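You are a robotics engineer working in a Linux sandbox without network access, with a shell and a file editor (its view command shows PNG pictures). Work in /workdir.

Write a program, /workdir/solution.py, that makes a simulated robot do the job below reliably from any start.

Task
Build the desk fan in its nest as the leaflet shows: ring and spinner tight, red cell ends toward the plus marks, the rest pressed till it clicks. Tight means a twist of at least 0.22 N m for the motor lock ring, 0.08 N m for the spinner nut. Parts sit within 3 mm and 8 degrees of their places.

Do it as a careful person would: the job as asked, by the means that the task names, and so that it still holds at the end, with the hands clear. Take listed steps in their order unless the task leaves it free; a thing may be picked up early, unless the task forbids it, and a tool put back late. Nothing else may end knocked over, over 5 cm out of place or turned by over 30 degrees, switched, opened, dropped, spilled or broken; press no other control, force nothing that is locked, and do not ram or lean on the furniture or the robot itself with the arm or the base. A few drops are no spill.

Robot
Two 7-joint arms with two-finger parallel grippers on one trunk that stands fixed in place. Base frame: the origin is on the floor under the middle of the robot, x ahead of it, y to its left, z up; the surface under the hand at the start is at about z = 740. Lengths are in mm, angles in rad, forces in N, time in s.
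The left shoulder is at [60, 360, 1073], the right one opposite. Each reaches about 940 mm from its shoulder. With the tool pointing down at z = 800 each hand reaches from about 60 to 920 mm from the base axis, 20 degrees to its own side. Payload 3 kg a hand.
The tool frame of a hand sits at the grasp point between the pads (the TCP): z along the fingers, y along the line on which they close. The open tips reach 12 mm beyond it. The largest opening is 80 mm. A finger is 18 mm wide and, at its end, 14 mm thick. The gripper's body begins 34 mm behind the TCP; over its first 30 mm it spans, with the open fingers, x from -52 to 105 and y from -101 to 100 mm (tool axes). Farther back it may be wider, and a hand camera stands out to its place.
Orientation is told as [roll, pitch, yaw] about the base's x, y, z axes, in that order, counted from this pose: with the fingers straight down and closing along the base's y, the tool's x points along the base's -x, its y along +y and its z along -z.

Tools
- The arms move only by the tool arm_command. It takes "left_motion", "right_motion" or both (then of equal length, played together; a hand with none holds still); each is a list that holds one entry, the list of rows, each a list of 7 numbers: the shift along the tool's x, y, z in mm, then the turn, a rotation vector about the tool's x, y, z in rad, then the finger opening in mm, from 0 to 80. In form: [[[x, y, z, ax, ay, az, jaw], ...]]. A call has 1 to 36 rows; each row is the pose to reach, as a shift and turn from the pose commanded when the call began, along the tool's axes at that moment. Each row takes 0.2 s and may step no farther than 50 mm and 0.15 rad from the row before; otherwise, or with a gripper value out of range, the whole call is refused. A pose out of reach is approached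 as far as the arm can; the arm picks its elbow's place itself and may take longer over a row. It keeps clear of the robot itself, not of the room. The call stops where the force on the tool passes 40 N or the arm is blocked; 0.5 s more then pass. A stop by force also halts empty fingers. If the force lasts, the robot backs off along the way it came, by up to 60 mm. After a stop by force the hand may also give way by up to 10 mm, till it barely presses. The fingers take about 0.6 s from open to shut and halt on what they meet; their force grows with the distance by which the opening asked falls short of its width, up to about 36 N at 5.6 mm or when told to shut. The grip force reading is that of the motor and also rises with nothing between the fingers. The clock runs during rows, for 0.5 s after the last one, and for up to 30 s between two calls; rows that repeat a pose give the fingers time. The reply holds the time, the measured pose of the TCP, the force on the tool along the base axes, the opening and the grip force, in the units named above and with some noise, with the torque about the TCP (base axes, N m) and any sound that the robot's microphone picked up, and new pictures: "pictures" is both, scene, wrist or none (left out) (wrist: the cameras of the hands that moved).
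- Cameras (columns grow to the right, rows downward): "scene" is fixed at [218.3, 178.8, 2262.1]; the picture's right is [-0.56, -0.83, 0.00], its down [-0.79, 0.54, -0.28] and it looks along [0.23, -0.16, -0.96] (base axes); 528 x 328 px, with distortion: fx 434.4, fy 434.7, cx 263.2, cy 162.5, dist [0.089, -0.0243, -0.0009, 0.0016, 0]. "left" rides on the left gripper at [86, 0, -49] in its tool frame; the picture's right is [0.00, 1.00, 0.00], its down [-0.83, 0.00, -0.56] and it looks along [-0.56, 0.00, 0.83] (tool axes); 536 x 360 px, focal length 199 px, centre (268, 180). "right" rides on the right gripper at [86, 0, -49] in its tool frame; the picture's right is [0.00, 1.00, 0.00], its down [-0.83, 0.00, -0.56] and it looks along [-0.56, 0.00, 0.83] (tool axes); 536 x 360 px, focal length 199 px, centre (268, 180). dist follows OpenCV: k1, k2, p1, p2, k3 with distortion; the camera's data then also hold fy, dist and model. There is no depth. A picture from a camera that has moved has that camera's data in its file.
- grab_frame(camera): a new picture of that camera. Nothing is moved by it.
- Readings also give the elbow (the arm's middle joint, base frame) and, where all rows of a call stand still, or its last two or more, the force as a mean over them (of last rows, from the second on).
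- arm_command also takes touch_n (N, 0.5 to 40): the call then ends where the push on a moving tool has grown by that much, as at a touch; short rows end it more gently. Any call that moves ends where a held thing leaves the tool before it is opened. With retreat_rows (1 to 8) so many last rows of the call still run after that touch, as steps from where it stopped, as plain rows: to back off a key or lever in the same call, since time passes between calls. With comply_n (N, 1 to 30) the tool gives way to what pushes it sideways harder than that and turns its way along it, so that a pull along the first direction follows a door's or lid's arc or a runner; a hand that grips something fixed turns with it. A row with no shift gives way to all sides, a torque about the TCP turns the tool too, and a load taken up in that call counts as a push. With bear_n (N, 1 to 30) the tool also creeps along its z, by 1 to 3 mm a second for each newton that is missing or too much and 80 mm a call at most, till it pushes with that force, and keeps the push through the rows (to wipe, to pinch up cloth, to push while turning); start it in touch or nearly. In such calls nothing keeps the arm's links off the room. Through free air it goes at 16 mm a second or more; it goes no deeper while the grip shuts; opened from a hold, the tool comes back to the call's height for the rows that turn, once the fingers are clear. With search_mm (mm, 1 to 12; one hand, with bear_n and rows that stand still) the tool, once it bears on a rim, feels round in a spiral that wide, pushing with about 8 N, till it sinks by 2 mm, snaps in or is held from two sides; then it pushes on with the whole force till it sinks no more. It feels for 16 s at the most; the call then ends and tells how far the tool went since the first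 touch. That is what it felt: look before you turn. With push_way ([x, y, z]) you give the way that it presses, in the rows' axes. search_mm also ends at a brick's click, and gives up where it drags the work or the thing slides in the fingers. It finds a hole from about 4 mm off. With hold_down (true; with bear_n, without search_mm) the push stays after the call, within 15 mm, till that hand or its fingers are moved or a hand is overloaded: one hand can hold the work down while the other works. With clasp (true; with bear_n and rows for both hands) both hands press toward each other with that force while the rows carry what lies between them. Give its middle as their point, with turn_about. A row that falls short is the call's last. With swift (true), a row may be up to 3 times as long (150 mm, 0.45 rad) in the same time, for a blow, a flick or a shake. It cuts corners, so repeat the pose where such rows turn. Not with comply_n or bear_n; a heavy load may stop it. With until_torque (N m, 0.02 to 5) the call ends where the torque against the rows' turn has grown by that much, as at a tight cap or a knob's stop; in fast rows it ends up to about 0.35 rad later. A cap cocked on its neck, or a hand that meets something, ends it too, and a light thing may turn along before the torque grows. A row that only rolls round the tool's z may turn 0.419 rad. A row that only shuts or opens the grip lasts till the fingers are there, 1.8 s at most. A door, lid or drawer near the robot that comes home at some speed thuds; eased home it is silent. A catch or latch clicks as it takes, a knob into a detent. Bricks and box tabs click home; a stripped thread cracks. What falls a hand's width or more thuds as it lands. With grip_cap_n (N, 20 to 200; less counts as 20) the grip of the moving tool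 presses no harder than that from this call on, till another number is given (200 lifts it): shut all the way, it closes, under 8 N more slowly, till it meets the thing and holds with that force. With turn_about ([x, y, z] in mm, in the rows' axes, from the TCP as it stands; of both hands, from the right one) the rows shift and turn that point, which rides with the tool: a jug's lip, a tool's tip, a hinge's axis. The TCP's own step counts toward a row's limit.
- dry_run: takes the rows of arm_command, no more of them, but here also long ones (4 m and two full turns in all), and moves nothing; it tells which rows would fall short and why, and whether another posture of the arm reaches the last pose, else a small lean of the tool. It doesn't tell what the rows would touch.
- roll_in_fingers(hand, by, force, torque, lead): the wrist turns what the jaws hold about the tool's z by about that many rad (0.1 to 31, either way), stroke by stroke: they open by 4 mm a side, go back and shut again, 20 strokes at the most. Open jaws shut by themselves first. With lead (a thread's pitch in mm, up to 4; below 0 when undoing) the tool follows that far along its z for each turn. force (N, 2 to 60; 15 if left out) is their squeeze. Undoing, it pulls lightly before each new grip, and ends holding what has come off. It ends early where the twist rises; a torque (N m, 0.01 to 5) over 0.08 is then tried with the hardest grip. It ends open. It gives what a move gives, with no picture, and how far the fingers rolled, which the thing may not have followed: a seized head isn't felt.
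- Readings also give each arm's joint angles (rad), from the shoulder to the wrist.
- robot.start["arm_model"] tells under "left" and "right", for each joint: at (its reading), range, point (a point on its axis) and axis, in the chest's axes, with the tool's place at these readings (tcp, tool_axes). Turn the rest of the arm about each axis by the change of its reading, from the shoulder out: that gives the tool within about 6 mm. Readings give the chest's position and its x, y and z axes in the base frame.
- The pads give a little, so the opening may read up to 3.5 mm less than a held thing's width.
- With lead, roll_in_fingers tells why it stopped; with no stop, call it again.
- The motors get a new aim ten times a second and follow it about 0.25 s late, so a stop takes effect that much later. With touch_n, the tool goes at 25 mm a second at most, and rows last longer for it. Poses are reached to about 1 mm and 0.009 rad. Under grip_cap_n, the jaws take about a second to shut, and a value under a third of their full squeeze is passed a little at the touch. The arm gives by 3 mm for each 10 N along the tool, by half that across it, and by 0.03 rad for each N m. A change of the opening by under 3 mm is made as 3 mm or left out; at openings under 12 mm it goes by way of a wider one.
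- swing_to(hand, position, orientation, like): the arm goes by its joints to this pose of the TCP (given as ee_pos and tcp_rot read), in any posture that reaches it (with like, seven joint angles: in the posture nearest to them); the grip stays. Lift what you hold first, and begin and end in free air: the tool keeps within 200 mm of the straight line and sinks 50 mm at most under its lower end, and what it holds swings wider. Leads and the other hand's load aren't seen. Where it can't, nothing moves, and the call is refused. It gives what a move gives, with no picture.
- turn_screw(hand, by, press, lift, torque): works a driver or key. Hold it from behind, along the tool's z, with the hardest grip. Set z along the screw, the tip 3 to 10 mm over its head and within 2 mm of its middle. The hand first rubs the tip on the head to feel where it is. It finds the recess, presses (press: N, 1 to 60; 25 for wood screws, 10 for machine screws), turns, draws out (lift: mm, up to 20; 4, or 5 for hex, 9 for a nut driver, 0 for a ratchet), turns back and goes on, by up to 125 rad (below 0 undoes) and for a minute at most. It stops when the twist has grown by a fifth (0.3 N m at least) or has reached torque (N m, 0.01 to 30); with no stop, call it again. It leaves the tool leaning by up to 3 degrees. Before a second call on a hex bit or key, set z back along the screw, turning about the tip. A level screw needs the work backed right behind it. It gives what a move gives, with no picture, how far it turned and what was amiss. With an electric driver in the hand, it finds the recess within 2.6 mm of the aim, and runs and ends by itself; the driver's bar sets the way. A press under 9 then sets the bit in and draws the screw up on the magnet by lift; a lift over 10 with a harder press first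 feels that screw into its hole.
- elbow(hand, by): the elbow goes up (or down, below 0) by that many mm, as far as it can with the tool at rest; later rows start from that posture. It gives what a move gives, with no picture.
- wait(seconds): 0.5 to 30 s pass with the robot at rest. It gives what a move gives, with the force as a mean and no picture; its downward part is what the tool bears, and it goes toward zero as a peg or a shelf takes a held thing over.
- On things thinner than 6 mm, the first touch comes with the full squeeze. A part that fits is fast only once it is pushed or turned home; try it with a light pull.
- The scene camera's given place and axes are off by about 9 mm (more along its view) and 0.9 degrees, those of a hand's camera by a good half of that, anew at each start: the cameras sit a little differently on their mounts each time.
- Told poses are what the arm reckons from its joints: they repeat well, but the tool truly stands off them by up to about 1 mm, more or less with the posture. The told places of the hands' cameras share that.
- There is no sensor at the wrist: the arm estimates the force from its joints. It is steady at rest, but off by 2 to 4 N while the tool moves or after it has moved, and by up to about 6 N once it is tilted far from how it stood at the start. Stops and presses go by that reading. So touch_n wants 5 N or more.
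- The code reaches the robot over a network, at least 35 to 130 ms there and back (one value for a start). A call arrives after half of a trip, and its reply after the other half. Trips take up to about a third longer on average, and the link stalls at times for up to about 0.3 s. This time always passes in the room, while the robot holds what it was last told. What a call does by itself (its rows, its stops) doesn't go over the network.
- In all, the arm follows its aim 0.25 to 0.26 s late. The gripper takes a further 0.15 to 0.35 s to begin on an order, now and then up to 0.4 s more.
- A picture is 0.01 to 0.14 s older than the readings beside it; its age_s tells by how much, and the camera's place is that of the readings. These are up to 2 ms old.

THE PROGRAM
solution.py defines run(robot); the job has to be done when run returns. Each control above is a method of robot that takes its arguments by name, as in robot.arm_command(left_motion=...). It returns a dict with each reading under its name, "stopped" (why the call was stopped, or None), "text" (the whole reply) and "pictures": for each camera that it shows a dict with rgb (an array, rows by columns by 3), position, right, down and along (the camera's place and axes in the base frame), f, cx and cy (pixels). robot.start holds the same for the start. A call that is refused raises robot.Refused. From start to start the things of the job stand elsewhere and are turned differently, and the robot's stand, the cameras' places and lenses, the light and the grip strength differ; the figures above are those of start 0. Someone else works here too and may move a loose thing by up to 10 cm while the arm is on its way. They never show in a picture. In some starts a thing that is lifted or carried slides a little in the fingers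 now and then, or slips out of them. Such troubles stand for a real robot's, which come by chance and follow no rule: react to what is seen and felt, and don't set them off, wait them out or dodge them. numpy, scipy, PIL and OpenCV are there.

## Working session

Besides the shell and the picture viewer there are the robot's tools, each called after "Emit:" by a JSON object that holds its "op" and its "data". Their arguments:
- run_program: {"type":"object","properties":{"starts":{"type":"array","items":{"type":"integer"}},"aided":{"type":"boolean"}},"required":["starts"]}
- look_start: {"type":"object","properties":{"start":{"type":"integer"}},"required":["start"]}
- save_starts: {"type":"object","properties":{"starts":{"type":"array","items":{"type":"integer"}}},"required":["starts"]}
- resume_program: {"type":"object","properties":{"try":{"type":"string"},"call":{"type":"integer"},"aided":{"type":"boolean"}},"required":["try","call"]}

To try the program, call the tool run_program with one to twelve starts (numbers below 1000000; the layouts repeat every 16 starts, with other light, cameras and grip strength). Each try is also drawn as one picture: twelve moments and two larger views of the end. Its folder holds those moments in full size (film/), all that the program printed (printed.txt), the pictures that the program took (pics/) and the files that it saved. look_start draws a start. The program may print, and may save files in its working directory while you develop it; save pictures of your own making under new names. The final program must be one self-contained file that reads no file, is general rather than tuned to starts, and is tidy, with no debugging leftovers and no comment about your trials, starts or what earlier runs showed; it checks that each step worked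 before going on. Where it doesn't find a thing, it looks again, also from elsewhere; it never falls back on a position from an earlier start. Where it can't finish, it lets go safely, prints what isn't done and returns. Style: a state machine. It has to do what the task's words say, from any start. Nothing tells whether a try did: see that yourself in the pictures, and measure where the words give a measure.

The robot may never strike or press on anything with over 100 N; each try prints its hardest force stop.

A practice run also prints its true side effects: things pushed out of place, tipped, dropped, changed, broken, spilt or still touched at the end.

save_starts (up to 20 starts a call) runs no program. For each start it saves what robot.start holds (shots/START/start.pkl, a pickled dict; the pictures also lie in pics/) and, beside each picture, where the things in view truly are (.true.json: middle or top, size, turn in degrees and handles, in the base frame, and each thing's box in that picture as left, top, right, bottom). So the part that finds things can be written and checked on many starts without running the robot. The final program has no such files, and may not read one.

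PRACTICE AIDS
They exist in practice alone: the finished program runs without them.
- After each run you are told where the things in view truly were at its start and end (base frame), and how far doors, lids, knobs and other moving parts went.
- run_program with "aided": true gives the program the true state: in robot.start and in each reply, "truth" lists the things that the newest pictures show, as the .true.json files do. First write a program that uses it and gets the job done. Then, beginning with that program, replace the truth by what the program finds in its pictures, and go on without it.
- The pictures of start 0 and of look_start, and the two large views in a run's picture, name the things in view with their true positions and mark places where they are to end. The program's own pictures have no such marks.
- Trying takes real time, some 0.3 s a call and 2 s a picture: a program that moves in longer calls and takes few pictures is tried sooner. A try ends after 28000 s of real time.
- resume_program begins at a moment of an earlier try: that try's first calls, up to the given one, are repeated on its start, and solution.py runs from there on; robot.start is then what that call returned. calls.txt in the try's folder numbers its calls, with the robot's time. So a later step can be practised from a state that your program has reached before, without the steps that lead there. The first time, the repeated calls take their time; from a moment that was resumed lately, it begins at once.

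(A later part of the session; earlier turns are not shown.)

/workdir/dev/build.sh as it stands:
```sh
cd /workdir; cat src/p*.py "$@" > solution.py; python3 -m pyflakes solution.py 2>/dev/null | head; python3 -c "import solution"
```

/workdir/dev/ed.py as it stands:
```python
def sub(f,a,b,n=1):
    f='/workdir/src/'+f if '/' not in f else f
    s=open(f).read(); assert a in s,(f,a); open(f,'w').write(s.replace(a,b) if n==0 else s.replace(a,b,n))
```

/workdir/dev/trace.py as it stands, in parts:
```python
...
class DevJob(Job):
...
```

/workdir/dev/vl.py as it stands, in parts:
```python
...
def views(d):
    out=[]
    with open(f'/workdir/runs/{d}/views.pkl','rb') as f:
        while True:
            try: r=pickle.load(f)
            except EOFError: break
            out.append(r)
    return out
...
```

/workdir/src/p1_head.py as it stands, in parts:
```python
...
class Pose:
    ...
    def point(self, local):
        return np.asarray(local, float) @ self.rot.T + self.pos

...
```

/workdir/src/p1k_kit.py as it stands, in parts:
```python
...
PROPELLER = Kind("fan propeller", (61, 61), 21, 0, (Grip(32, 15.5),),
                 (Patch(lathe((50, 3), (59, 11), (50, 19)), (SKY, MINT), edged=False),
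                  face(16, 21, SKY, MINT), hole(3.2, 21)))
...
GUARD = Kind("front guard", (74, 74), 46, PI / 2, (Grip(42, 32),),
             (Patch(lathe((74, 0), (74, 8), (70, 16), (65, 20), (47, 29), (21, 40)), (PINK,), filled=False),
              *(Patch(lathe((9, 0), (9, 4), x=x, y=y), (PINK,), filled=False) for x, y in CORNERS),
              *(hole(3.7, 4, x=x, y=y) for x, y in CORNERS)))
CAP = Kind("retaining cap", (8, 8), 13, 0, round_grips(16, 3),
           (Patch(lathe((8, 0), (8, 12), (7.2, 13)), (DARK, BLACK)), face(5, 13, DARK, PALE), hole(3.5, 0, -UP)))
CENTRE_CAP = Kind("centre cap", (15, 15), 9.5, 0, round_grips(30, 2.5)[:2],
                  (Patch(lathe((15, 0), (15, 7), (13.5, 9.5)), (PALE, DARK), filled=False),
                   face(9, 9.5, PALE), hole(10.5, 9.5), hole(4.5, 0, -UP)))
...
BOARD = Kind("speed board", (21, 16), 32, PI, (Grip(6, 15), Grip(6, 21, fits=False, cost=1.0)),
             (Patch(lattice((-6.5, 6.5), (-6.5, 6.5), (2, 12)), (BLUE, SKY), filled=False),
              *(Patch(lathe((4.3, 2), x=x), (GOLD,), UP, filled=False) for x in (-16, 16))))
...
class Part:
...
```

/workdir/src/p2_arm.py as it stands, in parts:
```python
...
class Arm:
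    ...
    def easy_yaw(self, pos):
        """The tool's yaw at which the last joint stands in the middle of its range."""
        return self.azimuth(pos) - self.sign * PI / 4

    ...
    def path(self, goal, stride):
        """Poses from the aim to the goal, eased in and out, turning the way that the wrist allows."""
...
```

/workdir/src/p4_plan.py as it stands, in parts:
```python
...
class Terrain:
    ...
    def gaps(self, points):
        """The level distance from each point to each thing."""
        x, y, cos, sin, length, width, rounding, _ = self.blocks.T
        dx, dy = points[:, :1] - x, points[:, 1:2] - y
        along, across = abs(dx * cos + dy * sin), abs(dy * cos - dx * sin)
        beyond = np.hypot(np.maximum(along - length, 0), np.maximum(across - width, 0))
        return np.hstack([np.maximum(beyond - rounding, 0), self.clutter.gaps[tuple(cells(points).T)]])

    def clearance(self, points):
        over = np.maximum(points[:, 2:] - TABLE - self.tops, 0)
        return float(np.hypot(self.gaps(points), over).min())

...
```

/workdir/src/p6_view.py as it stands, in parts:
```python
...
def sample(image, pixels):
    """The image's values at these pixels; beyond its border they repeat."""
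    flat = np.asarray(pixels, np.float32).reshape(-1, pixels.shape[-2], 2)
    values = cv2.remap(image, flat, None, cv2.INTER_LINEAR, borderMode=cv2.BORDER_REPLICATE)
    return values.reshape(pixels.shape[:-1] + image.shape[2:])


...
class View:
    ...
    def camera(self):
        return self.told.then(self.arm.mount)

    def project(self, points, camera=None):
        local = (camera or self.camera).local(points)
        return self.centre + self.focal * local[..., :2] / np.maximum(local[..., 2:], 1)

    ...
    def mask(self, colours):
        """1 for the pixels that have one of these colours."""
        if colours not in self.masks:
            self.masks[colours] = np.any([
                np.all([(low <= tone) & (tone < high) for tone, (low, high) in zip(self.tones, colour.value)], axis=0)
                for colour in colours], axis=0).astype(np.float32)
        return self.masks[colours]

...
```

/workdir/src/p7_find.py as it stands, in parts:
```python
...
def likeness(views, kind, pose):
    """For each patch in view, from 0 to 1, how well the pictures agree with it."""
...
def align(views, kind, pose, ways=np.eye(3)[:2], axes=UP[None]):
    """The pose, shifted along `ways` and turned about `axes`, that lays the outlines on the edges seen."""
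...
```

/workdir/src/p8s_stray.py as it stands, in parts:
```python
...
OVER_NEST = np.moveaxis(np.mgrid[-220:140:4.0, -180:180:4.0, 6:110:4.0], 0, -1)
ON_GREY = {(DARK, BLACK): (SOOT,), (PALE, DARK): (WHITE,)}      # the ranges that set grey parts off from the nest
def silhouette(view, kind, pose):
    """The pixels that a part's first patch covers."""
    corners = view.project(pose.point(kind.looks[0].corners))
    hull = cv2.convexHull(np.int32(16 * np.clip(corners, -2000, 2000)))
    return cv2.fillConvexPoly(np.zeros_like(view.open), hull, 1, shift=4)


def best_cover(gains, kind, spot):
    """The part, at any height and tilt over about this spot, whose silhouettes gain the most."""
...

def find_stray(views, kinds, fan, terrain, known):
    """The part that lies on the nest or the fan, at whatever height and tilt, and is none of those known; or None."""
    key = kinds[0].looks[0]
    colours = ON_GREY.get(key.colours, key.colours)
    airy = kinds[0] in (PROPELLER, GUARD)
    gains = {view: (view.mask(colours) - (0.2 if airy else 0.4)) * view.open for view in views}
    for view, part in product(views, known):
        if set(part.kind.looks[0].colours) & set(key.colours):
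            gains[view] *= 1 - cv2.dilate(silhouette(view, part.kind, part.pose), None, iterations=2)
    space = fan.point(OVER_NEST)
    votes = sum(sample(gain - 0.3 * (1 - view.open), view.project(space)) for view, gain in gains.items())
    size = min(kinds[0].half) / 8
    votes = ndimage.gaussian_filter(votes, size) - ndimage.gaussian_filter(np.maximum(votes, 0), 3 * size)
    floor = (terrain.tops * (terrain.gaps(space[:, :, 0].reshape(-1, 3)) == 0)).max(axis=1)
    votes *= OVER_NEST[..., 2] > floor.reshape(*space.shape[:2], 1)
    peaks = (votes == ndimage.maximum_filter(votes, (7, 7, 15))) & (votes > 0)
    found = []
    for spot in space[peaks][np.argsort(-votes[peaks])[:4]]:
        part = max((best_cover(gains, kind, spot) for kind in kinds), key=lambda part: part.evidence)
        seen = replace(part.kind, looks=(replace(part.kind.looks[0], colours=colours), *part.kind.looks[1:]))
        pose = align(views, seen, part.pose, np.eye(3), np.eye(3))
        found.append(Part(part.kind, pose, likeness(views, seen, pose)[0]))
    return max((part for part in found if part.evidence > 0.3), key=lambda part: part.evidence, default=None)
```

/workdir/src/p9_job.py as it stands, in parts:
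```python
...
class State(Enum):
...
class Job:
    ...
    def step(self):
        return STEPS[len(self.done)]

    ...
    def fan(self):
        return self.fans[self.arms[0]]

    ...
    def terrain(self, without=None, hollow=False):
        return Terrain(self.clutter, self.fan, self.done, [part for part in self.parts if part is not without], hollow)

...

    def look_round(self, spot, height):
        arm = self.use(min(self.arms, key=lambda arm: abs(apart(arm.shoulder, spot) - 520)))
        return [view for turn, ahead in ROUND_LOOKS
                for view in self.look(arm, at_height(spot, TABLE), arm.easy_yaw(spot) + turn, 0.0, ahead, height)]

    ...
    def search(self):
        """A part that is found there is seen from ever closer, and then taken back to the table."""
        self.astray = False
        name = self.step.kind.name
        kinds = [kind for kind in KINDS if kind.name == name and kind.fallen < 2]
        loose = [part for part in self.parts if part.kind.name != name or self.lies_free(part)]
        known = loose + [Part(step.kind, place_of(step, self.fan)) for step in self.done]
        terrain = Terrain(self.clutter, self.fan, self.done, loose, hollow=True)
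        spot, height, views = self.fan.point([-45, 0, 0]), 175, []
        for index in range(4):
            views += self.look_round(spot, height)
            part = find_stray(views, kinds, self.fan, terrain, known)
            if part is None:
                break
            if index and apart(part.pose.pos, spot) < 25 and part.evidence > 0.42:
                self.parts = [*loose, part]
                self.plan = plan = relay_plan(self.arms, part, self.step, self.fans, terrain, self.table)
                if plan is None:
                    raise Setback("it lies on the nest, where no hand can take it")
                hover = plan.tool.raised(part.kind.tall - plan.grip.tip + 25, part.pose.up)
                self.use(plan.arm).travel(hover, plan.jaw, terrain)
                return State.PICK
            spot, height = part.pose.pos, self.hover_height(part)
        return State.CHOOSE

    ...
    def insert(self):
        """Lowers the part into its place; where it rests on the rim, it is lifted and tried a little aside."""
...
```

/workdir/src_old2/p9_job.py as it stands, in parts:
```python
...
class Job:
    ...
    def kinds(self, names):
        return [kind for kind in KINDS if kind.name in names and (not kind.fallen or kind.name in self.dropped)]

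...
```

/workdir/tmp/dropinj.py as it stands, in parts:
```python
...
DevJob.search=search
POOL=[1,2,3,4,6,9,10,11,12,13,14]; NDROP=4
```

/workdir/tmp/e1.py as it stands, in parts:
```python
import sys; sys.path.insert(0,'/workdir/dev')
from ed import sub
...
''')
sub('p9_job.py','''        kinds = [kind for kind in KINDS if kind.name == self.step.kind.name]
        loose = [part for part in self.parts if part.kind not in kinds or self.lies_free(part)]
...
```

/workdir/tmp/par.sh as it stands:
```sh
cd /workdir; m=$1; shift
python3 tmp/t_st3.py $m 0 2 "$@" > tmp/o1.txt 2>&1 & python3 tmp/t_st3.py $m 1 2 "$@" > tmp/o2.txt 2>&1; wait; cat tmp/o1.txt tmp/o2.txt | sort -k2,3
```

```bash
cd /workdir && cp src/p8s_stray.py tmp/p8s_v1.txt && python3 - <<'EOF'
s=open('/workdir/src/p8s_stray.py').read()
i=s.index('def find_stray')
s=s[:i]+'''def find_stray(views, kinds, fan, terrain, known):
    """The part that lies on the nest or the fan, at whatever height and tilt, and is none of those known; or None."""
    key = kinds[0].looks[0]
    colours = ON_GREY.get(key.colours, key.colours)
    airy = kinds[0] in (PROPELLER, GUARD, BOARD)
    gains = {view: (view.mask(colours) - (0.2 if airy else 0.4)) * view.open for view in views}
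    for view, part in product(views, known):
        if set(part.kind.looks[0].colours) & set(key.colours):
            gains[view] *= 1 - cv2.dilate(silhouette(view, part.kind, part.pose), None, iterations=2)
    # The fan may hide it from half of the views.
    space = fan.point(OVER_NEST)
    votes = [sample(gain - 0.3 * (1 - view.open), view.project(space)) for view, gain in gains.items()]
    votes = np.sort(votes, axis=0)[len(views) // 3:].sum(axis=0)
    size = np.ptp(key.corners[:, :2], axis=0).min() / 16
    votes = ndimage.gaussian_filter(votes, size) - ndimage.gaussian_filter(np.maximum(votes, 0), 3 * size)
    floor = (terrain.tops * (terrain.gaps(space[:, :, 0].reshape(-1, 3)) == 0)).max(axis=1)
    votes *= OVER_NEST[..., 2] > floor.reshape(*space.shape[:2], 1)
    peaks = (votes == ndimage.maximum_filter(votes, (7, 7, 15))) & (votes > 0)
    found = []
    for spot in space[peaks][np.argsort(-votes[peaks])[:8]]:
        clear = [view for view in views if terrain.clearance(np.linspace(spot, view.camera.pos, 40)[4:]) > 0]
        if len(clear) < 3:
            continue
        part = max((best_cover({view: gains[view] for view in clear}, kind, spot) for kind in kinds),
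                   key=lambda part: part.evidence)
        seen = replace(part.kind, looks=(replace(part.kind.looks[0], colours=colours), *part.kind.looks[1:]))
        pose = align(clear, seen, part.pose, np.eye(3), np.eye(3))
        if terrain.clearance(pose.point(seen.looks[0].corners.mean(axis=0, keepdims=True))) > 0:
            found.append(Part(part.kind, pose, likeness(clear, seen, pose)[0]))
    return max((part for part in found if part.evidence > 0.3), key=lambda part: part.evidence, default=None)


'''
open('/workdir/src/p8s_stray.py','w').write(s)
EOF
time sh tmp/par.sh c | tee tmp/v2_c.txt
```

```text
2         an propeller  [-4.  6. 42.] tilt 25 2s | 0 [ 1.3  0.8 -1.5] tilt 23 ev 0.72 OK
5         an propeller  [  63. -109.   30.] tilt 26 1s | 0 [-6.8  6.3 -5.1] tilt 29 ev 0.76 WRONG
8         an propeller  [  21. -120.   32.] tilt 27 1s | 0 [ 0.1 11.9 -3.1] tilt 29 ev 0.75 WRONG
1         or lock ring  [ 32. -46.  55.] tilt 8 5s | 0 [ 0.  -2.2 -2.2] tilt 5 ev 0.86 OK
4         or lock ring  [-82. -81.  24.] tilt 162 4s | 0 [-0.1 -0.2 -2.1] tilt 14 ev 0.63 OK
7         or lock ring  [   4. -151.   10.] tilt 180 5s | 0 [ 0.9 -0.6 -0.9] tilt 6 ev 0.89 OK
11        an propeller  [ 24. -26.  56.] tilt 44 2s | 0 [-2.7 -0.5 -0.8] tilt 43 ev 0.68 OK
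17        battery cell  [-48. -82.  15.] tilt 168 13s | 0 [-0.3 -1.7  3.1] tilt 9 ev 0.50 OK
18        battery cell  [ -51. -151.    9.] tilt 105 11s | 0 [-0.3 -0.   0.1] tilt 3 ev 0.88 OK
28        battery cell  [-105.  -67.   25.] tilt 159 11s | 0 [-1.6 -0.4 -0.6] tilt 14 ev 0.92 OK
39        battery cell  [ 146. -117.    9.] tilt 0 12s | 0 [-2.8 -0.3  0.4] tilt 3 ev 0.94 OK
40        battery cell  [-49. 109.  15.] tilt 158 11s | 0 [-0.6 -0.  -0.5] tilt 4 ev 0.81 OK
47        battery cell  [  30. -133.   13.] tilt 145 12s | 0 [ 0.1 -1.9 -0.6] tilt 8 ev 0.80 OK
48        battery cell  [-60. -57.  15.] tilt 22 10s | None
16        centre cap    [-35. 154.   5.] tilt 0 9s | 0 [ 1.5 -0.1  3. ] tilt 19 ev 0.96 OK
26        centre cap    [-39.  88.  11.] tilt 180 13s | 0 [0.8 0.4 2.7] tilt 29 ev 0.71 OK
38        centre cap    [-57. 165.   5.] tilt 0 11s | 0 [-0.7  0.2  2.2] tilt 20 ev 0.94 OK
46        centre cap    [-31.  30.  81.] tilt 6 12s | 0 [ 0.5 -0.   0. ] tilt 5 ev 0.76 OK
14        etaining cap  [100. 212.   6.] tilt 180 23s | None
15        etaining cap  [-72.  90.  12.] tilt 0 23s | 1 [ 0.9 -0.1  0.3] tilt 0 ev 0.35 OK
24        etaining cap  [-118.  153.    6.] tilt 0 22s | 1 [-39.2 -82.1   3.6] tilt 18 ev 0.31 WRONG
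25        etaining cap  [-80.  92.  12.] tilt 0 22s | 0 [-0.2 -0.2  0. ] tilt 2 ev 0.48 OK
36        etaining cap  [-85.  31.  12.] tilt 0 21s | 1 [-2.1 -1.   8.1] tilt 25 ev 0.60 WRONG
37        etaining cap  [-85.  31.  12.] tilt 0 20s | 1 [-2.  -0.8  8.5] tilt 23 ev 0.57 WRONG
44        etaining cap  [10. 92. 14.] tilt 90 22s | 1 [ 0.3  0.  -1.4] tilt 3 ev 0.86 OK
45        etaining cap  [-92. 124.   6.] tilt 180 23s | 1 [ 0.6 -0.4  1.1] tilt 3 ev 0.79 OK
20        foot cover    [-141.  119.   24.] tilt 8 2s | 0 [1.3 0.1 0. ] tilt 8 ev 0.97 OK
30        foot cover    [-94. 117.  29.] tilt 11 2s | 0 [ 0.2 -0.6 -0.8] tilt 11 ev 0.91 OK
42        foot cover    [-124.   70.   28.] tilt 4 3s | 0 [0.7 0.3 1.3] tilt 4 ev 0.98 OK
50        foot cover    [-119.   84.   31.] tilt 12 2s | 0 [ 0.1 -0.7 -0.3] tilt 12 ev 0.96 OK
13        front guard   [21. 79. 55.] tilt 24 0s | None
23        front guard   [ 8. 25. 69.] tilt 0 1s | 0 [-0.8  0.5  0.2] tilt 1 ev 0.82 OK
33        front guard   [ 18. 101.  50.] tilt 22 1s | 0 [-0.2 -0.6  1.7] tilt 20 ev 0.81 OK
35        front guard   [-10. 120.  55.] tilt 28 1s | 0 [-0.   0.5  0.5] tilt 27 ev 0.86 OK
10        or lock ring  [ -44. -117.   16.] tilt 13 4s | 0 [-0.3 -1.5 -1.6] tilt 16 ev 0.95 OK
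19        speed board   [-155. -136.   16.] tilt 0 11s | 0 [ 1.1 -0.9  1.4] tilt 14 ev 0.86 OK
29        speed board   [-84. -55.  16.] tilt 121 11s | 0 [-99.5  95.4  86.3] tilt 3 ev 0.35 WRONG
41        speed board   [ -22. -165.   10.] tilt 121 12s | 0 [-199.9  290.5   83.8] tilt 8 ev 0.33 WRONG
49        speed board   [-104.  -67.   34.] tilt 6 10s | 0 [ 0.8  0.  -0.4] tilt 8 ev 0.86 OK
31        speed knob    [-122.   48.   61.] tilt 11 1s | 0 [-0.3 -0.5 -0.6] tilt 10 ev 0.69 OK
43        speed knob    [-82.  52.  13.] tilt 180 2s | 1 [-1.6 -0.5  3.4] tilt 22 ev 0.57 OK
12        spinner nut   [ -41. -210.   13.] tilt 90 3s | 1 [-4.1  1.9  0.9] tilt 2 ev 0.97 OK
22        spinner nut   [-39. -14.  22.] tilt 90 0s | None
32        spinner nut   [  2. -70.  53.] tilt 0 1s | 0 [-0.7 -1.2  0.6] tilt 1 ev 0.98 OK
34        spinner nut   [-71. -99.  13.] tilt 0 1s | 0 [ 0.1  0.3 -0.3] tilt 4 ev 0.82 OK
037_4_2   an propeller  [ 11. -31.  67.] tilt 17 1s | 0 [ 0.4  2.7 -0.1] tilt 14 ev 0.68 OK
037_0_9   centre cap    [-81.  46.  11.] tilt 0 13s | 0 [ -8.9 -44.6  42.6] tilt 13 ev 0.39 WRONG
037_2_6   etaining cap  [ 44. -85.  12.] tilt 0 25s | None
037_2_8   etaining cap  [ 45. -85.  12.] tilt 0 25s | None
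037_4_6   etaining cap  [ -76. -113.   12.] tilt 0 23s | 0 [0.5 0.9 0.2] tilt 10 ev 0.80 OK
037_0_4   front guard   [ 39. 153.  27.] tilt 3 1s | 0 [-1.   0.3  0.2] tilt 2 ev 0.71 OK
037_4_4   front guard   [-16.  93.  53.] tilt 24 1s | 0 [0.7 0.5 0.1] tilt 23 ev 0.84 OK
037_5_4   front guard   [ 8. 22. 70.] tilt 1 1s | 0 [0.1 0.  0.8] tilt 1 ev 0.83 OK
037_5_1   or lock ring  [-31. -64.  56.] tilt 0 0s | None
037_3_3   spinner nut   [ -1. -49.  22.] tilt 90 0s | None
037_4_14  speed knob    [-149.   34.   44.] tilt 0 5s | 0 [-0.8  1.1 -0.5] tilt 31 ev 0.72 OK
real	4m20.238s
user	7m53.277s
sys	0m1.845s
```

```bash
cd /workdir && python3 - <<'EOF'
import sys; sys.path.insert(0,'/workdir/dev')
from ed import sub
sub('p8s_stray.py','''        if len(clear) < 3:
            continue
''','''        clear = clear if len(clear) > 2 else views
''')
EOF
sh tmp/par.sh c 13 037_5_1 48 037_2_6 22;  sh tmp/par.sh f 13 037_5_1 48 15 36 29 41 26 5 8 17 24 43
```

```text
48        battery cell  [-60. -57.  15.] tilt 22 11s | None
13        front guard   [21. 79. 55.] tilt 24 1s | 0 [-0.3  0.4  1.3] tilt 22 ev 0.84 OK
22        spinner nut   [-39. -14.  22.] tilt 90 0s | None
037_2_6   etaining cap  [ 44. -85.  12.] tilt 0 27s | None
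037_5_1   or lock ring  [-31. -64.  56.] tilt 0 2s | 0 [ 1.  -0.2 -1.3] tilt 2 ev 0.86 OK
5         an propeller  [  63. -109.   30.] tilt 26 1s | 0 [-3.8 -0.3  0. ] tilt 25 ev 0.67 OK
8         an propeller  [  21. -120.   32.] tilt 27 2s | 0 [1.7 3.5 0.6] tilt 26 ev 0.69 OK
17        battery cell  [-48. -82.  15.] tilt 168 22s | 0 [-0.  -2.1 -0.5] tilt 1 ev 0.60 OK
48        battery cell  [-60. -57.  15.] tilt 22 19s | 0 [-190.8  177.4    2.7] tilt 16 ev 0.31 WRONG
26        centre cap    [-39.  88.  11.] tilt 180 23s | 0 [1.2 0.3 1.7] tilt 30 ev 0.65 OK
15        etaining cap  [-72.  90.  12.] tilt 0 20s | 0 [ 0.9 -0.1 -0.2] tilt 1 ev 0.66 OK
24        etaining cap  [-118.  153.    6.] tilt 0 20s | None
36        etaining cap  [-85.  31.  12.] tilt 0 32s | 0 [-1.4 -1.7  5.7] tilt 29 ev 0.43 WRONG
13        front guard   [21. 79. 55.] tilt 24 1s | 0 [-0.3 -0.1  0.6] tilt 22 ev 0.81 OK
29        speed board   [-84. -55.  16.] tilt 121 22s | 0 [-18.1 -27.5  21.5] tilt 19 ev 0.38 WRONG
41        speed board   [ -22. -165.   10.] tilt 121 23s | 0 [-186.3  225.2   90.8] tilt 2 ev 0.34 WRONG
43        speed knob    [-82.  52.  13.] tilt 180 2s | 0 [-0.9 -0.3  1.4] tilt 2 ev 0.57 OK
037_5_1   or lock ring  [-31. -64.  56.] tilt 0 3s | 0 [ 1.2 -0.3 -1.9] tilt 2 ev 0.87 OK
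```

```bash
cd /workdir && python3 - <<'EOF'
import sys; sys.path.insert(0,'/workdir/dev')
from ed import sub
J='p9_job.py'
sub(J,'''    def look_round(self, spot, height):''','''    def look_round(self, spot, height, pitch=0.0):''')
sub(J,'''arm.easy_yaw(spot) + turn, 0.0, ahead, height)]''','''arm.easy_yaw(spot) + turn, pitch, ahead, height)]''')
sub(J,'''            views += self.look_round(spot, height)
''','''            views += self.look_round(spot, height, 0.0 if index else 0.4)
''')
sub('p8s_stray.py','''    # The fan may hide it from half of the views.
''','''    # The fan may hide it in some views, so the worst third do not vote.
''')
s=open('/workdir/tmp/dropinj.py').read()
s=s.replace("POOL=[1,2,3,4,6,9,10,11,12,13,14]; NDROP=4","""POOL=[2,4,8,9,10,11,12,13,14]; NDROP=5
_recover=DevJob.recover
def recover(s):
    r=_recover(s)
    if s.setbacks>2 and s.step.kind in (CAP,CENTRE_CAP) :
        print('(skipped)'); s.done.append(s.step); s.setbacks=s.choices=0; s.resume=None; s.astray=False
        return State.CHOOSE
    return State.FINISH if s.setbacks>3 else r
DevJob.recover=recover
""")
open('/workdir/tmp/dropinj.py','w').write(s)
EOF
sh dev/build.sh dev/trace.py tmp/dropinj.py; awk 'length>120' src/*.py
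```

```text
(no output)
```

Emit:
{"op": "run_program", "data": {"starts": [6,7,8,9,10,11,12,13], "aided": true}}

```text
start 6: the program ran to its end; ended at 2039 s after 818 calls; force stops 0; side effects: none; picture: runs/038_start6/film.png
truly, at the start (base frame, mm): fan motor middle [426.0, -73.0, 769.0], turned 150.0 degrees; fan propeller middle [619.0, -106.0, 750.0], turned -137.0 degrees; front guard middle [544.0, 352.0, 763.0], turned -85.0 degrees; speed board middle [367.0, -146.0, 756.0], turned -132.0 degrees; motor lock ring middle [567.0, -315.0, 750.0], turned 135.0 degrees; spinner nut middle [311.0, -140.0, 747.0], turned -85.0 degrees; centre cap middle [321.0, 345.0, 745.0], turned -113.0 degrees; retaining cap middle [342.0, -7.0, 746.0], turned -40.0 degrees; retaining cap middle [396.0, 391.0, 746.0], turned 142.0 degrees; retaining cap middle [659.0, 303.0, 746.0], turned 166.0 degrees; retaining cap middle [339.0, 297.0, 746.0], turned -56.0 degrees; battery cell middle [485.0, -109.0, 749.0], turned -77.0 degrees; battery cell middle [378.0, -359.0, 749.0], turned 25.0 degrees; foot cover middle [460.0, 527.0, 750.0], turned -169.0 degrees; speed knob middle [417.0, 290.0, 748.0], turned 58.0 degrees; desk fan cell holder middle [465.0, -215.0, 745.0], turned -90.0 degrees
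truly, at the end (base frame, mm): fan propeller middle [534.0, 127.0, 788.0], turned -122.0 degrees; front guard middle [535.0, 130.0, 809.0], turned -90.0 degrees; centre cap middle [535.0, 130.0, 832.0], turned -160.0 degrees; retaining cap middle [473.0, 69.0, 797.0], turned 8.0 degrees; retaining cap middle [596.0, 192.0, 797.0], turned 148.0 degrees; retaining cap middle [473.0, 192.0, 797.0], turned -67.0 degrees; foot cover middle [411.0, 130.0, 766.0], turned 90.0 degrees; speed knob middle [411.0, 130.0, 784.0], turned 12.0 degrees
(test drop) front guard [ 3. 77. 85.]
front guard: dropped for the test
(stray found)
(test drop) centre cap [-20.  22. 104.]
centre cap: dropped for the test
(stray found)
(test drop) battery cell [ -98. -119.   75.]
battery cell: dropped for the test
(stray found)
(test drop) battery cell [-129.  -48.   76.]
battery cell: dropped for the test
foot cover: the part slipped out of the fingers
(test drop) speed knob [-121.   65.   64.]
speed knob: dropped for the test
(stray found)
The fan is built.
clock 2039.3 calls 818

start 7: the program ran to its end; ended at 2119 s after 863 calls; force stops 0; side effects: none; picture: runs/038_start7/film.png
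truly, at the start (base frame, mm): fan motor middle [462.0, 121.0, 769.0], turned 121.0 degrees; fan propeller middle [702.0, -30.0, 750.0], turned -75.0 degrees; front guard middle [785.0, 408.0, 763.0], turned -68.0 degrees; speed board middle [748.0, -153.0, 756.0], turned -75.0 degrees; motor lock ring middle [867.0, -184.0, 750.0], turned -15.0 degrees; spinner nut middle [730.0, -227.0, 747.0], turned -99.0 degrees; centre cap middle [592.0, 432.0, 745.0], turned 73.0 degrees; retaining cap middle [498.0, 375.0, 746.0], turned 96.0 degrees; retaining cap middle [483.0, 204.0, 746.0], turned -133.0 degrees; retaining cap middle [512.0, 519.0, 746.0], turned -153.0 degrees; retaining cap middle [485.0, 475.0, 746.0], turned 79.0 degrees; battery cell middle [829.0, 61.0, 749.0], turned 32.0 degrees; battery cell middle [504.0, -67.0, 749.0], turned 54.0 degrees; foot cover middle [596.0, 593.0, 750.0], turned -71.0 degrees; speed knob middle [734.0, 559.0, 748.0], turned -134.0 degrees; desk fan cell holder middle [615.0, -165.0, 745.0], turned -90.0 degrees
truly, at the end (base frame, mm): 
(test drop) front guard [43. 98. 85.]
front guard: dropped for the test
(stray found)
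(test drop) battery cell [-140. -115.   75.]
battery cell: dropped for the test
(test drop) battery cell [-96.  83.  76.]
battery cell: dropped for the test
(stray found)
(test drop) speed board [-71. -92.  84.]
speed board: dropped for the test
(stray found)
(test drop) foot cover [-115.  117.  109.]
foot cover: dropped for the test
(stray found)
foot cover: it has caught on something and swung in the fingers
foot cover: it has caught on something and swung in the fingers
foot cover: it has caught on something and swung in the fingers
Not done: foot cover, speed knob
clock 2119.1 calls 863

start 8: the program ran to its end; ended at 2108 s after 810 calls; force stops 1, the hardest at 40 N; side effects: none; picture: runs/038_start8/film.png
truly, at the start (base frame, mm): fan motor middle [429.0, -135.0, 769.0], turned 79.0 degrees; fan propeller middle [741.0, -112.0, 750.0], turned -29.0 degrees; front guard middle [709.0, 360.0, 763.0], turned -92.0 degrees; speed board middle [559.0, -40.0, 756.0], turned -59.0 degrees; motor lock ring middle [434.0, 69.0, 750.0], turned 60.0 degrees; spinner nut middle [448.0, -208.0, 747.0], turned -68.0 degrees; centre cap middle [421.0, 355.0, 745.0], turned 147.0 degrees; retaining cap middle [487.0, 474.0, 746.0], turned -13.0 degrees; retaining cap middle [554.0, 280.0, 746.0], turned 178.0 degrees; retaining cap middle [518.0, 427.0, 746.0], turned -177.0 degrees; retaining cap middle [406.0, 444.0, 746.0], turned -60.0 degrees; battery cell middle [603.0, -353.0, 749.0], turned -37.0 degrees; battery cell middle [754.0, -313.0, 749.0], turned -62.0 degrees; foot cover middle [651.0, 497.0, 750.0], turned -2.0 degrees; speed knob middle [481.0, 263.0, 748.0], turned 29.0 degrees; desk fan body middle [598.0, 130.0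, 773.0], turned -90.0 degrees
truly, at the end (base frame, mm): front guard middle [636.0, 129.0, 809.0], turned -90.0 degrees; motor lock ring middle [636.0, 129.0, 766.0], turned 35.0 degrees; retaining cap middle [574.0, 191.0, 797.0], turned -42.0 degrees; foot cover middle [512.0, 130.0, 766.0], turned -90.0 degrees; speed knob middle [512.0, 129.0, 784.0], turned 18.0 degrees
(test drop) retaining cap [-110.   48.   84.]
retaining cap: dropped for the test
(test drop) centre cap [-33.  35. 104.]
centre cap: dropped for the test
centre cap: the left hand was stopped: stopped in row 3 (left hand): the force on the tool passed its limit at 40 N (the readings are from after the stop); the commanded pose is now the measured one
centre cap: it lies on the nest, where no hand can take it
(skipped)
(test drop) battery cell [ -46. -102.   91.]
battery cell: dropped for the test
(stray found)
(test drop) foot cover [-108.   68.  108.]
foot cover: dropped for the test
(stray found)
(test drop) speed knob [-129.   23.   64.]
speed knob: dropped for the test
(stray found)
The fan is built.
clock 2108.0 calls 810

start 9: the program ran to its end; ended at 1822 s after 710 calls; force stops 0; side effects: none; picture: runs/038_start9/film.png
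truly, at the start (base frame, mm): fan motor middle [425.0, 284.0, 769.0], turned 172.0 degrees; fan propeller middle [609.0, -114.0, 750.0], turned -72.0 degrees; front guard middle [614.0, 356.0, 763.0], turned 180.0 degrees; speed board middle [629.0, -283.0, 756.0], turned 70.0 degrees; motor lock ring middle [452.0, -113.0, 750.0], turned 51.0 degrees; spinner nut middle [301.0, -192.0, 747.0], turned 172.0 degrees; centre cap middle [330.0, 214.0, 745.0], turned 79.0 degrees; retaining cap middle [363.0, 432.0, 746.0], turned -15.0 degrees; retaining cap middle [412.0, -20.0, 746.0], turned -159.0 degrees; retaining cap middle [422.0, 413.0, 746.0], turned -41.0 degrees; retaining cap middle [473.0, 302.0, 746.0], turned 162.0 degrees; battery cell middle [655.0, 13.0, 749.0], turned -101.0 degrees; battery cell middle [383.0, -312.0, 749.0], turned 172.0 degrees; foot cover middle [499.0, 494.0, 750.0], turned 169.0 degrees; speed knob middle [344.0, 328.0, 748.0], turned 35.0 degrees; desk fan leaflet middle [863.0, 17.0, 873.0], turned -91.0 degrees
truly, at the end (base frame, mm): fan propeller middle [535.0, 127.0, 788.0], turned -96.0 degrees; front guard middle [536.0, 130.0, 809.0], turned 180.0 degrees; speed board middle [412.0, 130.0, 771.0], turned 90.0 degrees; motor lock ring middle [536.0, 130.0, 766.0], turned 48.0 degrees; spinner nut middle [536.0, 130.0, 806.0], turned -140.0 degrees; retaining cap middle [474.0, 68.0, 797.0], turned -166.0 degrees; retaining cap middle [474.0, 191.0, 797.0], turned -72.0 degrees; retaining cap middle [597.0, 191.0, 797.0], turned 147.0 degrees; foot cover middle [412.0, 130.0, 766.0], turned 90.0 degrees; speed knob middle [412.0, 130.0, 784.0], turned 21.0 degrees
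(test drop) fan propeller [  34. -112.   79.]
fan propeller: dropped for the test
(stray found)
(test drop) front guard [ 53. 156.  85.]
front guard: dropped for the test
(stray found)
(test drop) centre cap [-162.   66.  104.]
centre cap: dropped for the test
centre cap: it is nowhere to be seen
centre cap: it is nowhere to be seen
(skipped)
(test drop) battery cell [-19. -83.  91.]
battery cell: dropped for the test
(test drop) battery cell [-133. -121.   76.]
battery cell: dropped for the test
The fan is built.
clock 1822.1 calls 710

start 10: the program ran to its end; ended at 2535 s after 956 calls; force stops 0; side effects: none; picture: runs/038_start10/film.png
truly, at the start (base frame, mm): fan motor middle [418.0, -44.0, 769.0], turned -61.0 degrees; fan propeller middle [767.0, -171.0, 750.0], turned 170.0 degrees; front guard middle [692.0, 234.0, 763.0], turned 96.0 degrees; speed board middle [472.0, -132.0, 756.0], turned -3.0 degrees; motor lock ring middle [415.0, 69.0, 750.0], turned 27.0 degrees; spinner nut middle [566.0, -229.0, 747.0], turned 154.0 degrees; centre cap middle [398.0, 185.0, 745.0], turned -4.0 degrees; retaining cap middle [451.0, 390.0, 746.0], turned -25.0 degrees; retaining cap middle [382.0, 7.0, 746.0], turned -119.0 degrees; retaining cap middle [495.0, -193.0, 746.0], turned -51.0 degrees; retaining cap middle [544.0, 254.0, 746.0], turned 17.0 degrees; battery cell middle [787.0, -350.0, 749.0], turned -60.0 degrees; battery cell middle [420.0, -310.0, 749.0], turned 46.0 degrees; foot cover middle [648.0, 387.0, 750.0], turned 9.0 degrees; speed knob middle [651.0, 495.0, 748.0], turned 52.0 degrees; desk fan cell holder middle [565.0, -315.0, 745.0], turned -90.0 degrees
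truly, at the end (base frame, mm): fan propeller middle [632.0, 29.0, 788.0], turned -176.0 degrees; front guard middle [636.0, 30.0, 809.0], turned 90.0 degrees; retaining cap middle [550.0, -23.0, 754.0], turned 33.0 degrees; retaining cap middle [697.0, -32.0, 797.0], turned -36.0 degrees; foot cover middle [511.0, 30.0, 766.0], turned -90.0 degrees; speed knob middle [511.0, 30.0, 784.0], turned -4.0 degrees; desk fan cell holder middle [565.0, -315.0, 745.0], turned -90.0 degrees
motor lock ring: it is not where it was seen
(test drop) retaining cap [-70. -33.  88.]
retaining cap: dropped for the test
retaining cap: it lies on the nest, where no hand can take it
retaining cap: it lies on the nest, where no hand can take it
(skipped)
(test drop) battery cell [-126.  -88.   75.]
battery cell: dropped for the test
(stray found)
(test drop) battery cell [-65. -30. 108.]
battery cell: dropped for the test
battery cell: it lies on the nest, where no hand can take it
(stray found)
(test drop) speed board [-146.  -92.   66.]
speed board: dropped for the test
(stray found)
(test drop) speed knob [-112.   40.   75.]
speed knob: dropped for the test
(stray found)
The fan is built.
clock 2535.1 calls 956

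start 11: the program ran to its end; ended at 2011 s after 775 calls; force stops 0; side effects: desk cell1 on the floor; picture: runs/038_start11/film.png
truly, at the start (base frame, mm): fan motor middle [693.0, -275.0, 769.0], turned -31.0 degrees; fan propeller middle [862.0, -260.0, 750.0], turned 117.0 degrees; front guard middle [663.0, 295.0, 763.0], turned -84.0 degrees; speed board middle [705.0, -140.0, 756.0], turned -93.0 degrees; motor lock ring middle [541.0, -203.0, 750.0], turned 149.0 degrees; spinner nut middle [463.0, -85.0, 747.0], turned 142.0 degrees; centre cap middle [683.0, 488.0, 745.0], turned -108.0 degrees; retaining cap middle [445.0, -31.0, 746.0], turned 16.0 degrees; retaining cap middle [517.0, 193.0, 746.0], turned -125.0 degrees; retaining cap middle [467.0, 225.0, 746.0], turned 17.0 degrees; retaining cap middle [817.0, 80.0, 746.0], turned -135.0 degrees; battery cell middle [619.0, -206.0, 749.0], turned 105.0 degrees; battery cell middle [509.0, -301.0, 749.0], turned 56.0 degrees; foot cover middle [531.0, 366.0, 750.0], turned -90.0 degrees; speed knob middle [450.0, 86.0, 748.0], turned -135.0 degrees; desk fan cell holder middle [615.0, -315.0, 745.0], turned -90.0 degrees
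truly, at the end (base frame, mm): fan propeller middle [684.0, 28.0, 788.0], turned -159.0 degrees; front guard middle [686.0, 30.0, 809.0], turned 180.0 degrees; speed board middle [705.0, -140.0, 756.0], turned -93.0 degrees; motor lock ring middle [685.0, 30.0, 766.0], turned 142.0 degrees; centre cap middle [686.0, 30.0, 832.0], turned 109.0 degrees; retaining cap middle [747.0, -32.0, 797.0], turned 1.0 degrees; retaining cap middle [624.0, 92.0, 797.0], turned -125.0 degrees; retaining cap middle [624.0, -31.0, 797.0], turned 2.0 degrees; retaining cap middle [747.0, 91.0, 797.0], turned -105.0 degrees; battery cell middle [561.0, -29.0, 760.0], turned -90.0 degrees; battery cell middle [286.0, 5.0, 9.0], turned -168.0 degrees; foot cover middle [531.0, 366.0, 750.0], turned -90.0 degrees; speed knob middle [450.0, 86.0, 748.0], turned -135.0 degrees; desk fan cell holder middle [615.0, -315.0, 745.0], turned -90.0 degrees
(test drop) fan propeller [ 13. -20.  89.]
fan propeller: dropped for the test
(stray found)
front guard: it is not where it was seen
(test drop) front guard [18. 70. 85.]
front guard: dropped for the test
(stray found)
(test drop) centre cap [ -1.  83. 104.]
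centre cap: dropped for the test
(stray found)
(test drop) battery cell [-157.  -79.   75.]
battery cell: dropped for the test
battery cell: it is nowhere to be seen
battery cell: it is nowhere to be seen
battery cell: it is nowhere to be seen
Not done: battery cell, speed board, foot cover, speed knob
clock 2010.9 calls 775

start 12: the program ran to its end; ended at 1812 s after 697 calls; force stops 0; side effects: none; picture: runs/038_start12/film.png
truly, at the start (base frame, mm): fan motor middle [373.0, 239.0, 769.0], turned 147.0 degrees; fan propeller middle [643.0, -38.0, 750.0], turned -77.0 degrees; front guard middle [646.0, 389.0, 763.0], turned 7.0 degrees; speed board middle [375.0, -157.0, 756.0], turned 81.0 degrees; motor lock ring middle [474.0, -290.0, 750.0], turned 48.0 degrees; spinner nut middle [411.0, 25.0, 747.0], turned 1.0 degrees; centre cap middle [467.0, 424.0, 745.0], turned -80.0 degrees; retaining cap middle [468.0, 615.0, 746.0], turned -166.0 degrees; retaining cap middle [361.0, 123.0, 746.0], turned 68.0 degrees; retaining cap middle [360.0, 8.0, 746.0], turned 40.0 degrees; retaining cap middle [453.0, 562.0, 746.0], turned -43.0 degrees; battery cell middle [475.0, -4.0, 749.0], turned -49.0 degrees; battery cell middle [449.0, -82.0, 749.0], turned 150.0 degrees; foot cover middle [632.0, 552.0, 750.0], turned 160.0 degrees; speed knob middle [458.0, 349.0, 748.0], turned 134.0 degrees; desk fan cell holder middle [515.0, -165.0, 745.0], turned -90.0 degrees
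truly, at the end (base frame, mm): speed board middle [375.0, -157.0, 756.0], turned 81.0 degrees; retaining cap middle [446.0, 246.0, 757.0], turned 166.0 degrees; battery cell middle [462.0, 239.0, 762.0], turned -91.0 degrees; foot cover middle [632.0, 552.0, 750.0], turned 160.0 degrees; speed knob middle [458.0, 349.0, 748.0], turned 134.0 degrees
(test drop) fan propeller [  35. -136.   79.]
fan propeller: dropped for the test
(stray found)
(test drop) retaining cap [-71.  27.  91.]
retaining cap: dropped for the test
retaining cap: it is nowhere to be seen
retaining cap: it is nowhere to be seen
(skipped)
(test drop) battery cell [-120.  -99.   75.]
battery cell: dropped for the test
(stray found)
(test drop) battery cell [-46. -81.  98.]
battery cell: dropped for the test
(stray found)
battery cell: the fingers met something on their way down
battery cell: the fingers met something on their way down
battery cell: the fingers met something on their way down
Not done: battery cell, speed board, foot cover, speed knob
clock 1812.4 calls 697

start 13: the program ran to its end; ended at 2101 s after 830 calls; force stops 0; side effects: none; picture: runs/038_start13/film.png
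truly, at the start (base frame, mm): fan motor middle [527.0, 28.0, 769.0], turned 44.0 degrees; fan propeller middle [755.0, -139.0, 750.0], turned -79.0 degrees; front guard middle [807.0, 325.0, 763.0], turned -3.0 degrees; speed board middle [864.0, -186.0, 756.0], turned -102.0 degrees; motor lock ring middle [768.0, -360.0, 750.0], turned -18.0 degrees; spinner nut middle [587.0, -174.0, 747.0], turned -104.0 degrees; centre cap middle [562.0, 358.0, 745.0], turned -10.0 degrees; retaining cap middle [655.0, -108.0, 746.0], turned 60.0 degrees; retaining cap middle [677.0, 288.0, 746.0], turned 110.0 degrees; retaining cap middle [620.0, -76.0, 746.0], turned 178.0 degrees; retaining cap middle [583.0, 228.0, 746.0], turned 175.0 degrees; battery cell middle [556.0, -345.0, 749.0], turned -97.0 degrees; battery cell middle [816.0, -272.0, 749.0], turned 93.0 degrees; foot cover middle [792.0, 501.0, 750.0], turned -150.0 degrees; speed knob middle [521.0, 156.0, 748.0], turned -105.0 degrees; desk fan body middle [698.0, 80.0, 773.0], turned -90.0 degrees
truly, at the end (base frame, mm): fan propeller middle [734.0, 77.0, 788.0], turned -120.0 degrees; front guard middle [736.0, 80.0, 809.0], turned 0.0 degrees; speed board middle [655.0, 42.0, 762.0], turned -88.0 degrees; motor lock ring middle [735.0, 80.0, 766.0], turned -24.0 degrees; spinner nut middle [736.0, 80.0, 806.0], turned 100.0 degrees; centre cap middle [736.0, 80.0, 832.0], turned -26.0 degrees; retaining cap middle [797.0, 18.0, 797.0], turned 45.0 degrees; retaining cap middle [797.0, 142.0, 798.0], turned 98.0 degrees; retaining cap middle [674.0, 19.0, 797.0], turned -65.0 degrees; retaining cap middle [674.0, 142.0, 797.0], turned -170.0 degrees; battery cell middle [612.0, 139.0, 759.0],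 turned -90.0 degrees; battery cell middle [611.0, 21.0, 759.0], turned -90.0 degrees; foot cover middle [792.0, 501.0, 750.0], turned -150.0 degrees; speed knob middle [521.0, 156.0, 748.0], turned -105.0 degrees
(test drop) fan propeller [  5. -53.  79.]
fan propeller: dropped for the test
(stray found)
(test drop) retaining cap [ -92. -116.   84.]
retaining cap: dropped for the test
(test drop) battery cell [-130.  -12.   75.]
battery cell: dropped for the test
(stray found)
(test drop) speed board [-95. -30.  89.]
speed board: dropped for the test
speed board: it lies on the nest, where no hand can take it
speed board: it lies on the nest, where no hand can take it
speed board: it lies on the nest, where no hand can take it
Not done: speed board, foot cover, speed knob
clock 2100.7 calls 830
```

```bash
cd /workdir && cp tmp/clean_034.py solution.py; grep -B16 -A3 "passed its limit" runs/038_start8/trace.txt | cut -c1-250 | head -30; echo; grep -E "^# (DROP|stray|SETBACK|plan)" runs/038_start7/trace.txt | tail -28 | cut -c1-200
```

```text
347 search:centre_cap l t=942.9 n=12 {'pictures': 'wrist'} p=[590.9, 129.7, 915.1] r=[0.0, 0.403, 2.787] F=[2.3, -0.5, 0.4] Tz=0.0 w=79.6 q3=0.161 
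348 search:centre_cap l t=945.9 n=12 {'pictures': 'wrist'} p=[590.4, 128.4, 914.3] r=[-0.004, 0.395, -2.349] F=[1.2, 0.9, 0.2] Tz=-0.15 w=79.6 q3=-0.272 
349 search:centre_cap l t=948.9 n=12 {'pictures': 'wrist'} p=[590.9, 129.1, 914.8] r=[-0.002, 0.403, -1.197] F=[1.1, -0.3, 1.9] Tz=-0.11 w=79.6 q3=-0.344 
350 search:centre_cap l t=950.1 n=3 {'pictures': 'wrist'} p=[616.1, 63.7, 914.7] r=[-0.002, 0.403, -1.197] F=[-0.4, 1.7, -0.2] Tz=0.01 w=79.6 q3=-0.295 
351 search:centre_cap l t=953.1 n=12 {'pictures': 'wrist'} p=[591.0, 129.0, 915.6] r=[-0.006, 0.399, -0.051] F=[0.6, 0.0, 0.7] Tz=-0.04 w=79.6 q3=-0.422 
352 search:centre_cap l t=956.2 n=12 {'pictures': 'wrist'} p=[591.0, 129.7, 914.7] r=[0.0, 0.4, 1.107] F=[1.5, -0.7, 1.8] Tz=-0.05 w=79.6 q3=-0.524 
# stray 6 (0, [-113.0, 59.0, 28.0], 11, np.float64(0.34)) truth [([-47.0, 50.0, 72.0], 44)] cpu 13
353 search:centre_cap l t=973.6 n=20  p=[554.8, 160.4, 902.0] r=[0.005, 0.189, -1.295] F=[1.0, -1.3, 1.5] Tz=0.03 w=79.6 q3=-0.339 
354 search:centre_cap l t=978.0 n=19  p=[522.6, 189.0, 889.7] r=[-0.005, -0.002, 2.846] F=[0.7, 0.4, -0.1] Tz=0.02 w=79.6 q3=-0.117 
355 search:centre_cap l t=979.2 n=3 {'pictures': 'wrist'} p=[522.6, 188.9, 828.4] r=[0.0, 0.0, 2.849] F=[0.6, -0.6, 1.2] Tz=-0.06 w=79.6 q3=-0.086 
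356 search:centre_cap l t=980.2 n=2  p=[522.6, 188.6, 889.9] r=[0.0, 0.002, 2.849] F=[2.0, -0.2, 0.1] Tz=-0.07 w=79.6 q3=-0.089 
357 search:centre_cap l t=983.0 n=11  p=[522.7, 188.9, 889.9] r=[-0.002, 0.0, -2.288] F=[0.4, -0.2, 1.2] Tz=-0.01 w=79.6 q3=-0.164 
358 search:centre_cap l t=984.2 n=3 {'pictures': 'wrist'} p=[522.7, 188.7, 829.6] r=[-0.002, 0.0, -2.291] F=[0.7, -0.3, 0.7] Tz=-0.01 w=79.6 q3=-0.194 
359 search:centre_cap l t=985.3 n=2  p=[522.6, 188.9, 889.6] r=[-0.002, 0.0, -2.291] F=[1.1, -0.8, 0.7] Tz=-0.04 w=79.6 q3=-0.22 
360 search:centre_cap l t=988.1 n=11  p=[523.1, 189.3, 890.0] r=[-0.002, -0.002, -1.141] F=[0.4, -1.2, 2.2] Tz=0.03 w=79.6 q3=-0.297 
361 search:centre_cap l t=989.3 n=3 {'pictures': 'wrist'} p=[523.2, 189.2, 828.5] r=[-0.002, -0.002, -1.141] F=[1.1, 0.4, 1.4] Tz=-0.1 w=79.6 q3=-0.291 
362 search:centre_cap l t=990.5 n=3 {'pictures': 'wrist'} p=[539.1, 156.3, 832.6] r=[0.012, 0.002, -1.121] F=[-1.6, 0.2, 5.0] Tz=-0.05 w=79.5 q3=-0.286 stopped in row 3 (left hand): the force on the tool passed its limit at 40 N (the readings are fro
# SETBACK search the left hand was stopped: stopped in row 3 (left hand): the force on the tool passed its limit at 40 N (the readings are from after the stop); the commanded pose is now the measured one
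363 recover:centre_cap l t=991.7 n=3  p=[539.2, 156.5, 832.7] r=[0.011, 0.002, -1.121] F=[-1.1, 0.4, 4.6] Tz=-0.04 w=79.6 q3=-0.286 
364 recover:centre_cap l t=993.3 n=5  p=[539.6, 157.7, 929.4] r=[0.005, 0.003, -1.12] F=[1.2, -0.1, 0.2] Tz=-0.11 w=79.6 q3=-0.333 
365 recover:centre_cap l t=996.3 n=12  p=[401.7, 561.7, 1049.5] r=[-0.005, 0.007, 0.0] F=[0.7, -0.9, 0.2] Tz=-0.01 w=79.6 q3=-0.634 

# DROP battery cell [-140. -115.   75.]
# plan 0 right RELAY [ 610. -112.  757.] 65 80.0 yaw 1.94 pitch 0.00 -> [490. -60. 740.] yaw 0.89 cost 3.2 cpu 1.3
# plan 0 right final [490. -60. 758.] 18 34.0 yaw 2.46 pitch 0.00 -> [562. 122. 750.] yaw 1.57 cost 1.6 cpu 0.0
# plan 0 left RELAY [829.  62. 761.] 18 45.25 yaw -3.05 pitch 0.45 -> [770. 420. 740.] yaw -2.60 cost 9.2 cpu 1.1
# plan 0 left final [770. 420. 758.] 18 34.0 yaw 0.55 pitch 0.00 -> [562. 238. 750.] yaw -1.57 cost 1.5 cpu 0.0
# DROP battery cell [-96.  83.  76.]
# stray 6 (0, [-65.0, 112.0, 14.0], 5, np.float32(0.8)) truth [([-65.0, 111.0, 15.0], 113), ([-123.0, -59.0, 19.0], 62)] cpu 15
# stray 12 (0, [-66.0, 111.0, 14.0], 2, np.float32(0.89)) truth [([-65.0, 111.0, 15.0], 113), ([-123.0, -59.0, 19.0], 62)] cpu 22
# strayplan left [625. 312. 763.] 18 34.0 lean 2 -> [750. 420. 740.] cost 3.0
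# plan 0 left final [749. 419. 758.] 18 34.0 yaw -1.85 pitch 0.00 -> [562. 239. 750.] yaw -1.58 cost 1.6 cpu 0.0
# plan 0 right final [ 747. -151.  767.] 6 22.0 yaw -0.37 pitch 0.00 -> [561. 182. 755.] yaw -0.00 cost 0.5 cpu 0.2
# plan 0 right final [ 748. -152.  767.] 6 22.0 yaw 0.26 pitch 0.00 -> [562. 182. 755.] yaw -0.00 cost 0.6 cpu 0.1
# DROP speed board [-71. -92.  84.]
# stray 6 (0, [-68.0, -89.0, 24.0], 5, np.float32(0.81)) truth [([-68.0, -91.0, 22.0], 0)] cpu 15
# stray 12 (0, [-68.0, -91.0, 21.0], 3, np.float32(0.87)) truth [([-68.0, -91.0, 22.0], 0)] cpu 23
# strayplan right [618.  89. 778.] 6 22.0 lean 3 -> [490. -60. 740.] cost 2.4
# plan 0 left final [490. -59. 767.] 6 22.0 yaw 0.05 pitch 0.00 -> [561. 180. 755.] yaw -0.00 cost 0.3 cpu 0.2
# plan 0 left final [618. 528. 766.] 48 64.0 yaw -1.24 pitch 0.13 -> [560. 180. 756.] yaw -1.58 cost 2.9 cpu 0.0
# DROP foot cover [-115.  117.  109.]
# stray 6 (0, [-192.0, 103.0, 13.0], 5, np.float32(1.0)) truth [([-191.0, 103.0, 13.0], 174)] cpu 9
# stray 12 (0, [-192.0, 104.0, 13.0], 6, np.float32(1.0)) truth [([-191.0, 103.0, 13.0], 174)] cpu 4
# strayplan left [489. 314. 765.] 48 64.0 lean 6 -> [570. 480. 740.] cost 5.2
# plan 0 left final [576. 411. 766.] 48 64.0 yaw -1.49 pitch 0.13 -> [561. 180. 756.] yaw -1.58 cost 3.1 cpu 0.0
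# SETBACK insert it has caught on something and swung in the fingers
# plan 0 left final [574. 413. 766.] 48 64.0 yaw -1.49 pitch 0.13 -> [561. 180. 756.] yaw -1.58 cost 3.9 cpu 0.0
# SETBACK insert it has caught on something and swung in the fingers
# plan 0 left final [574. 418. 766.] 48 64.0 yaw -1.49 pitch 0.13 -> [560. 181. 756.] yaw -1.58 cost 5.2 cpu 0.0
# SETBACK insert it has caught on something and swung in the fingers
```

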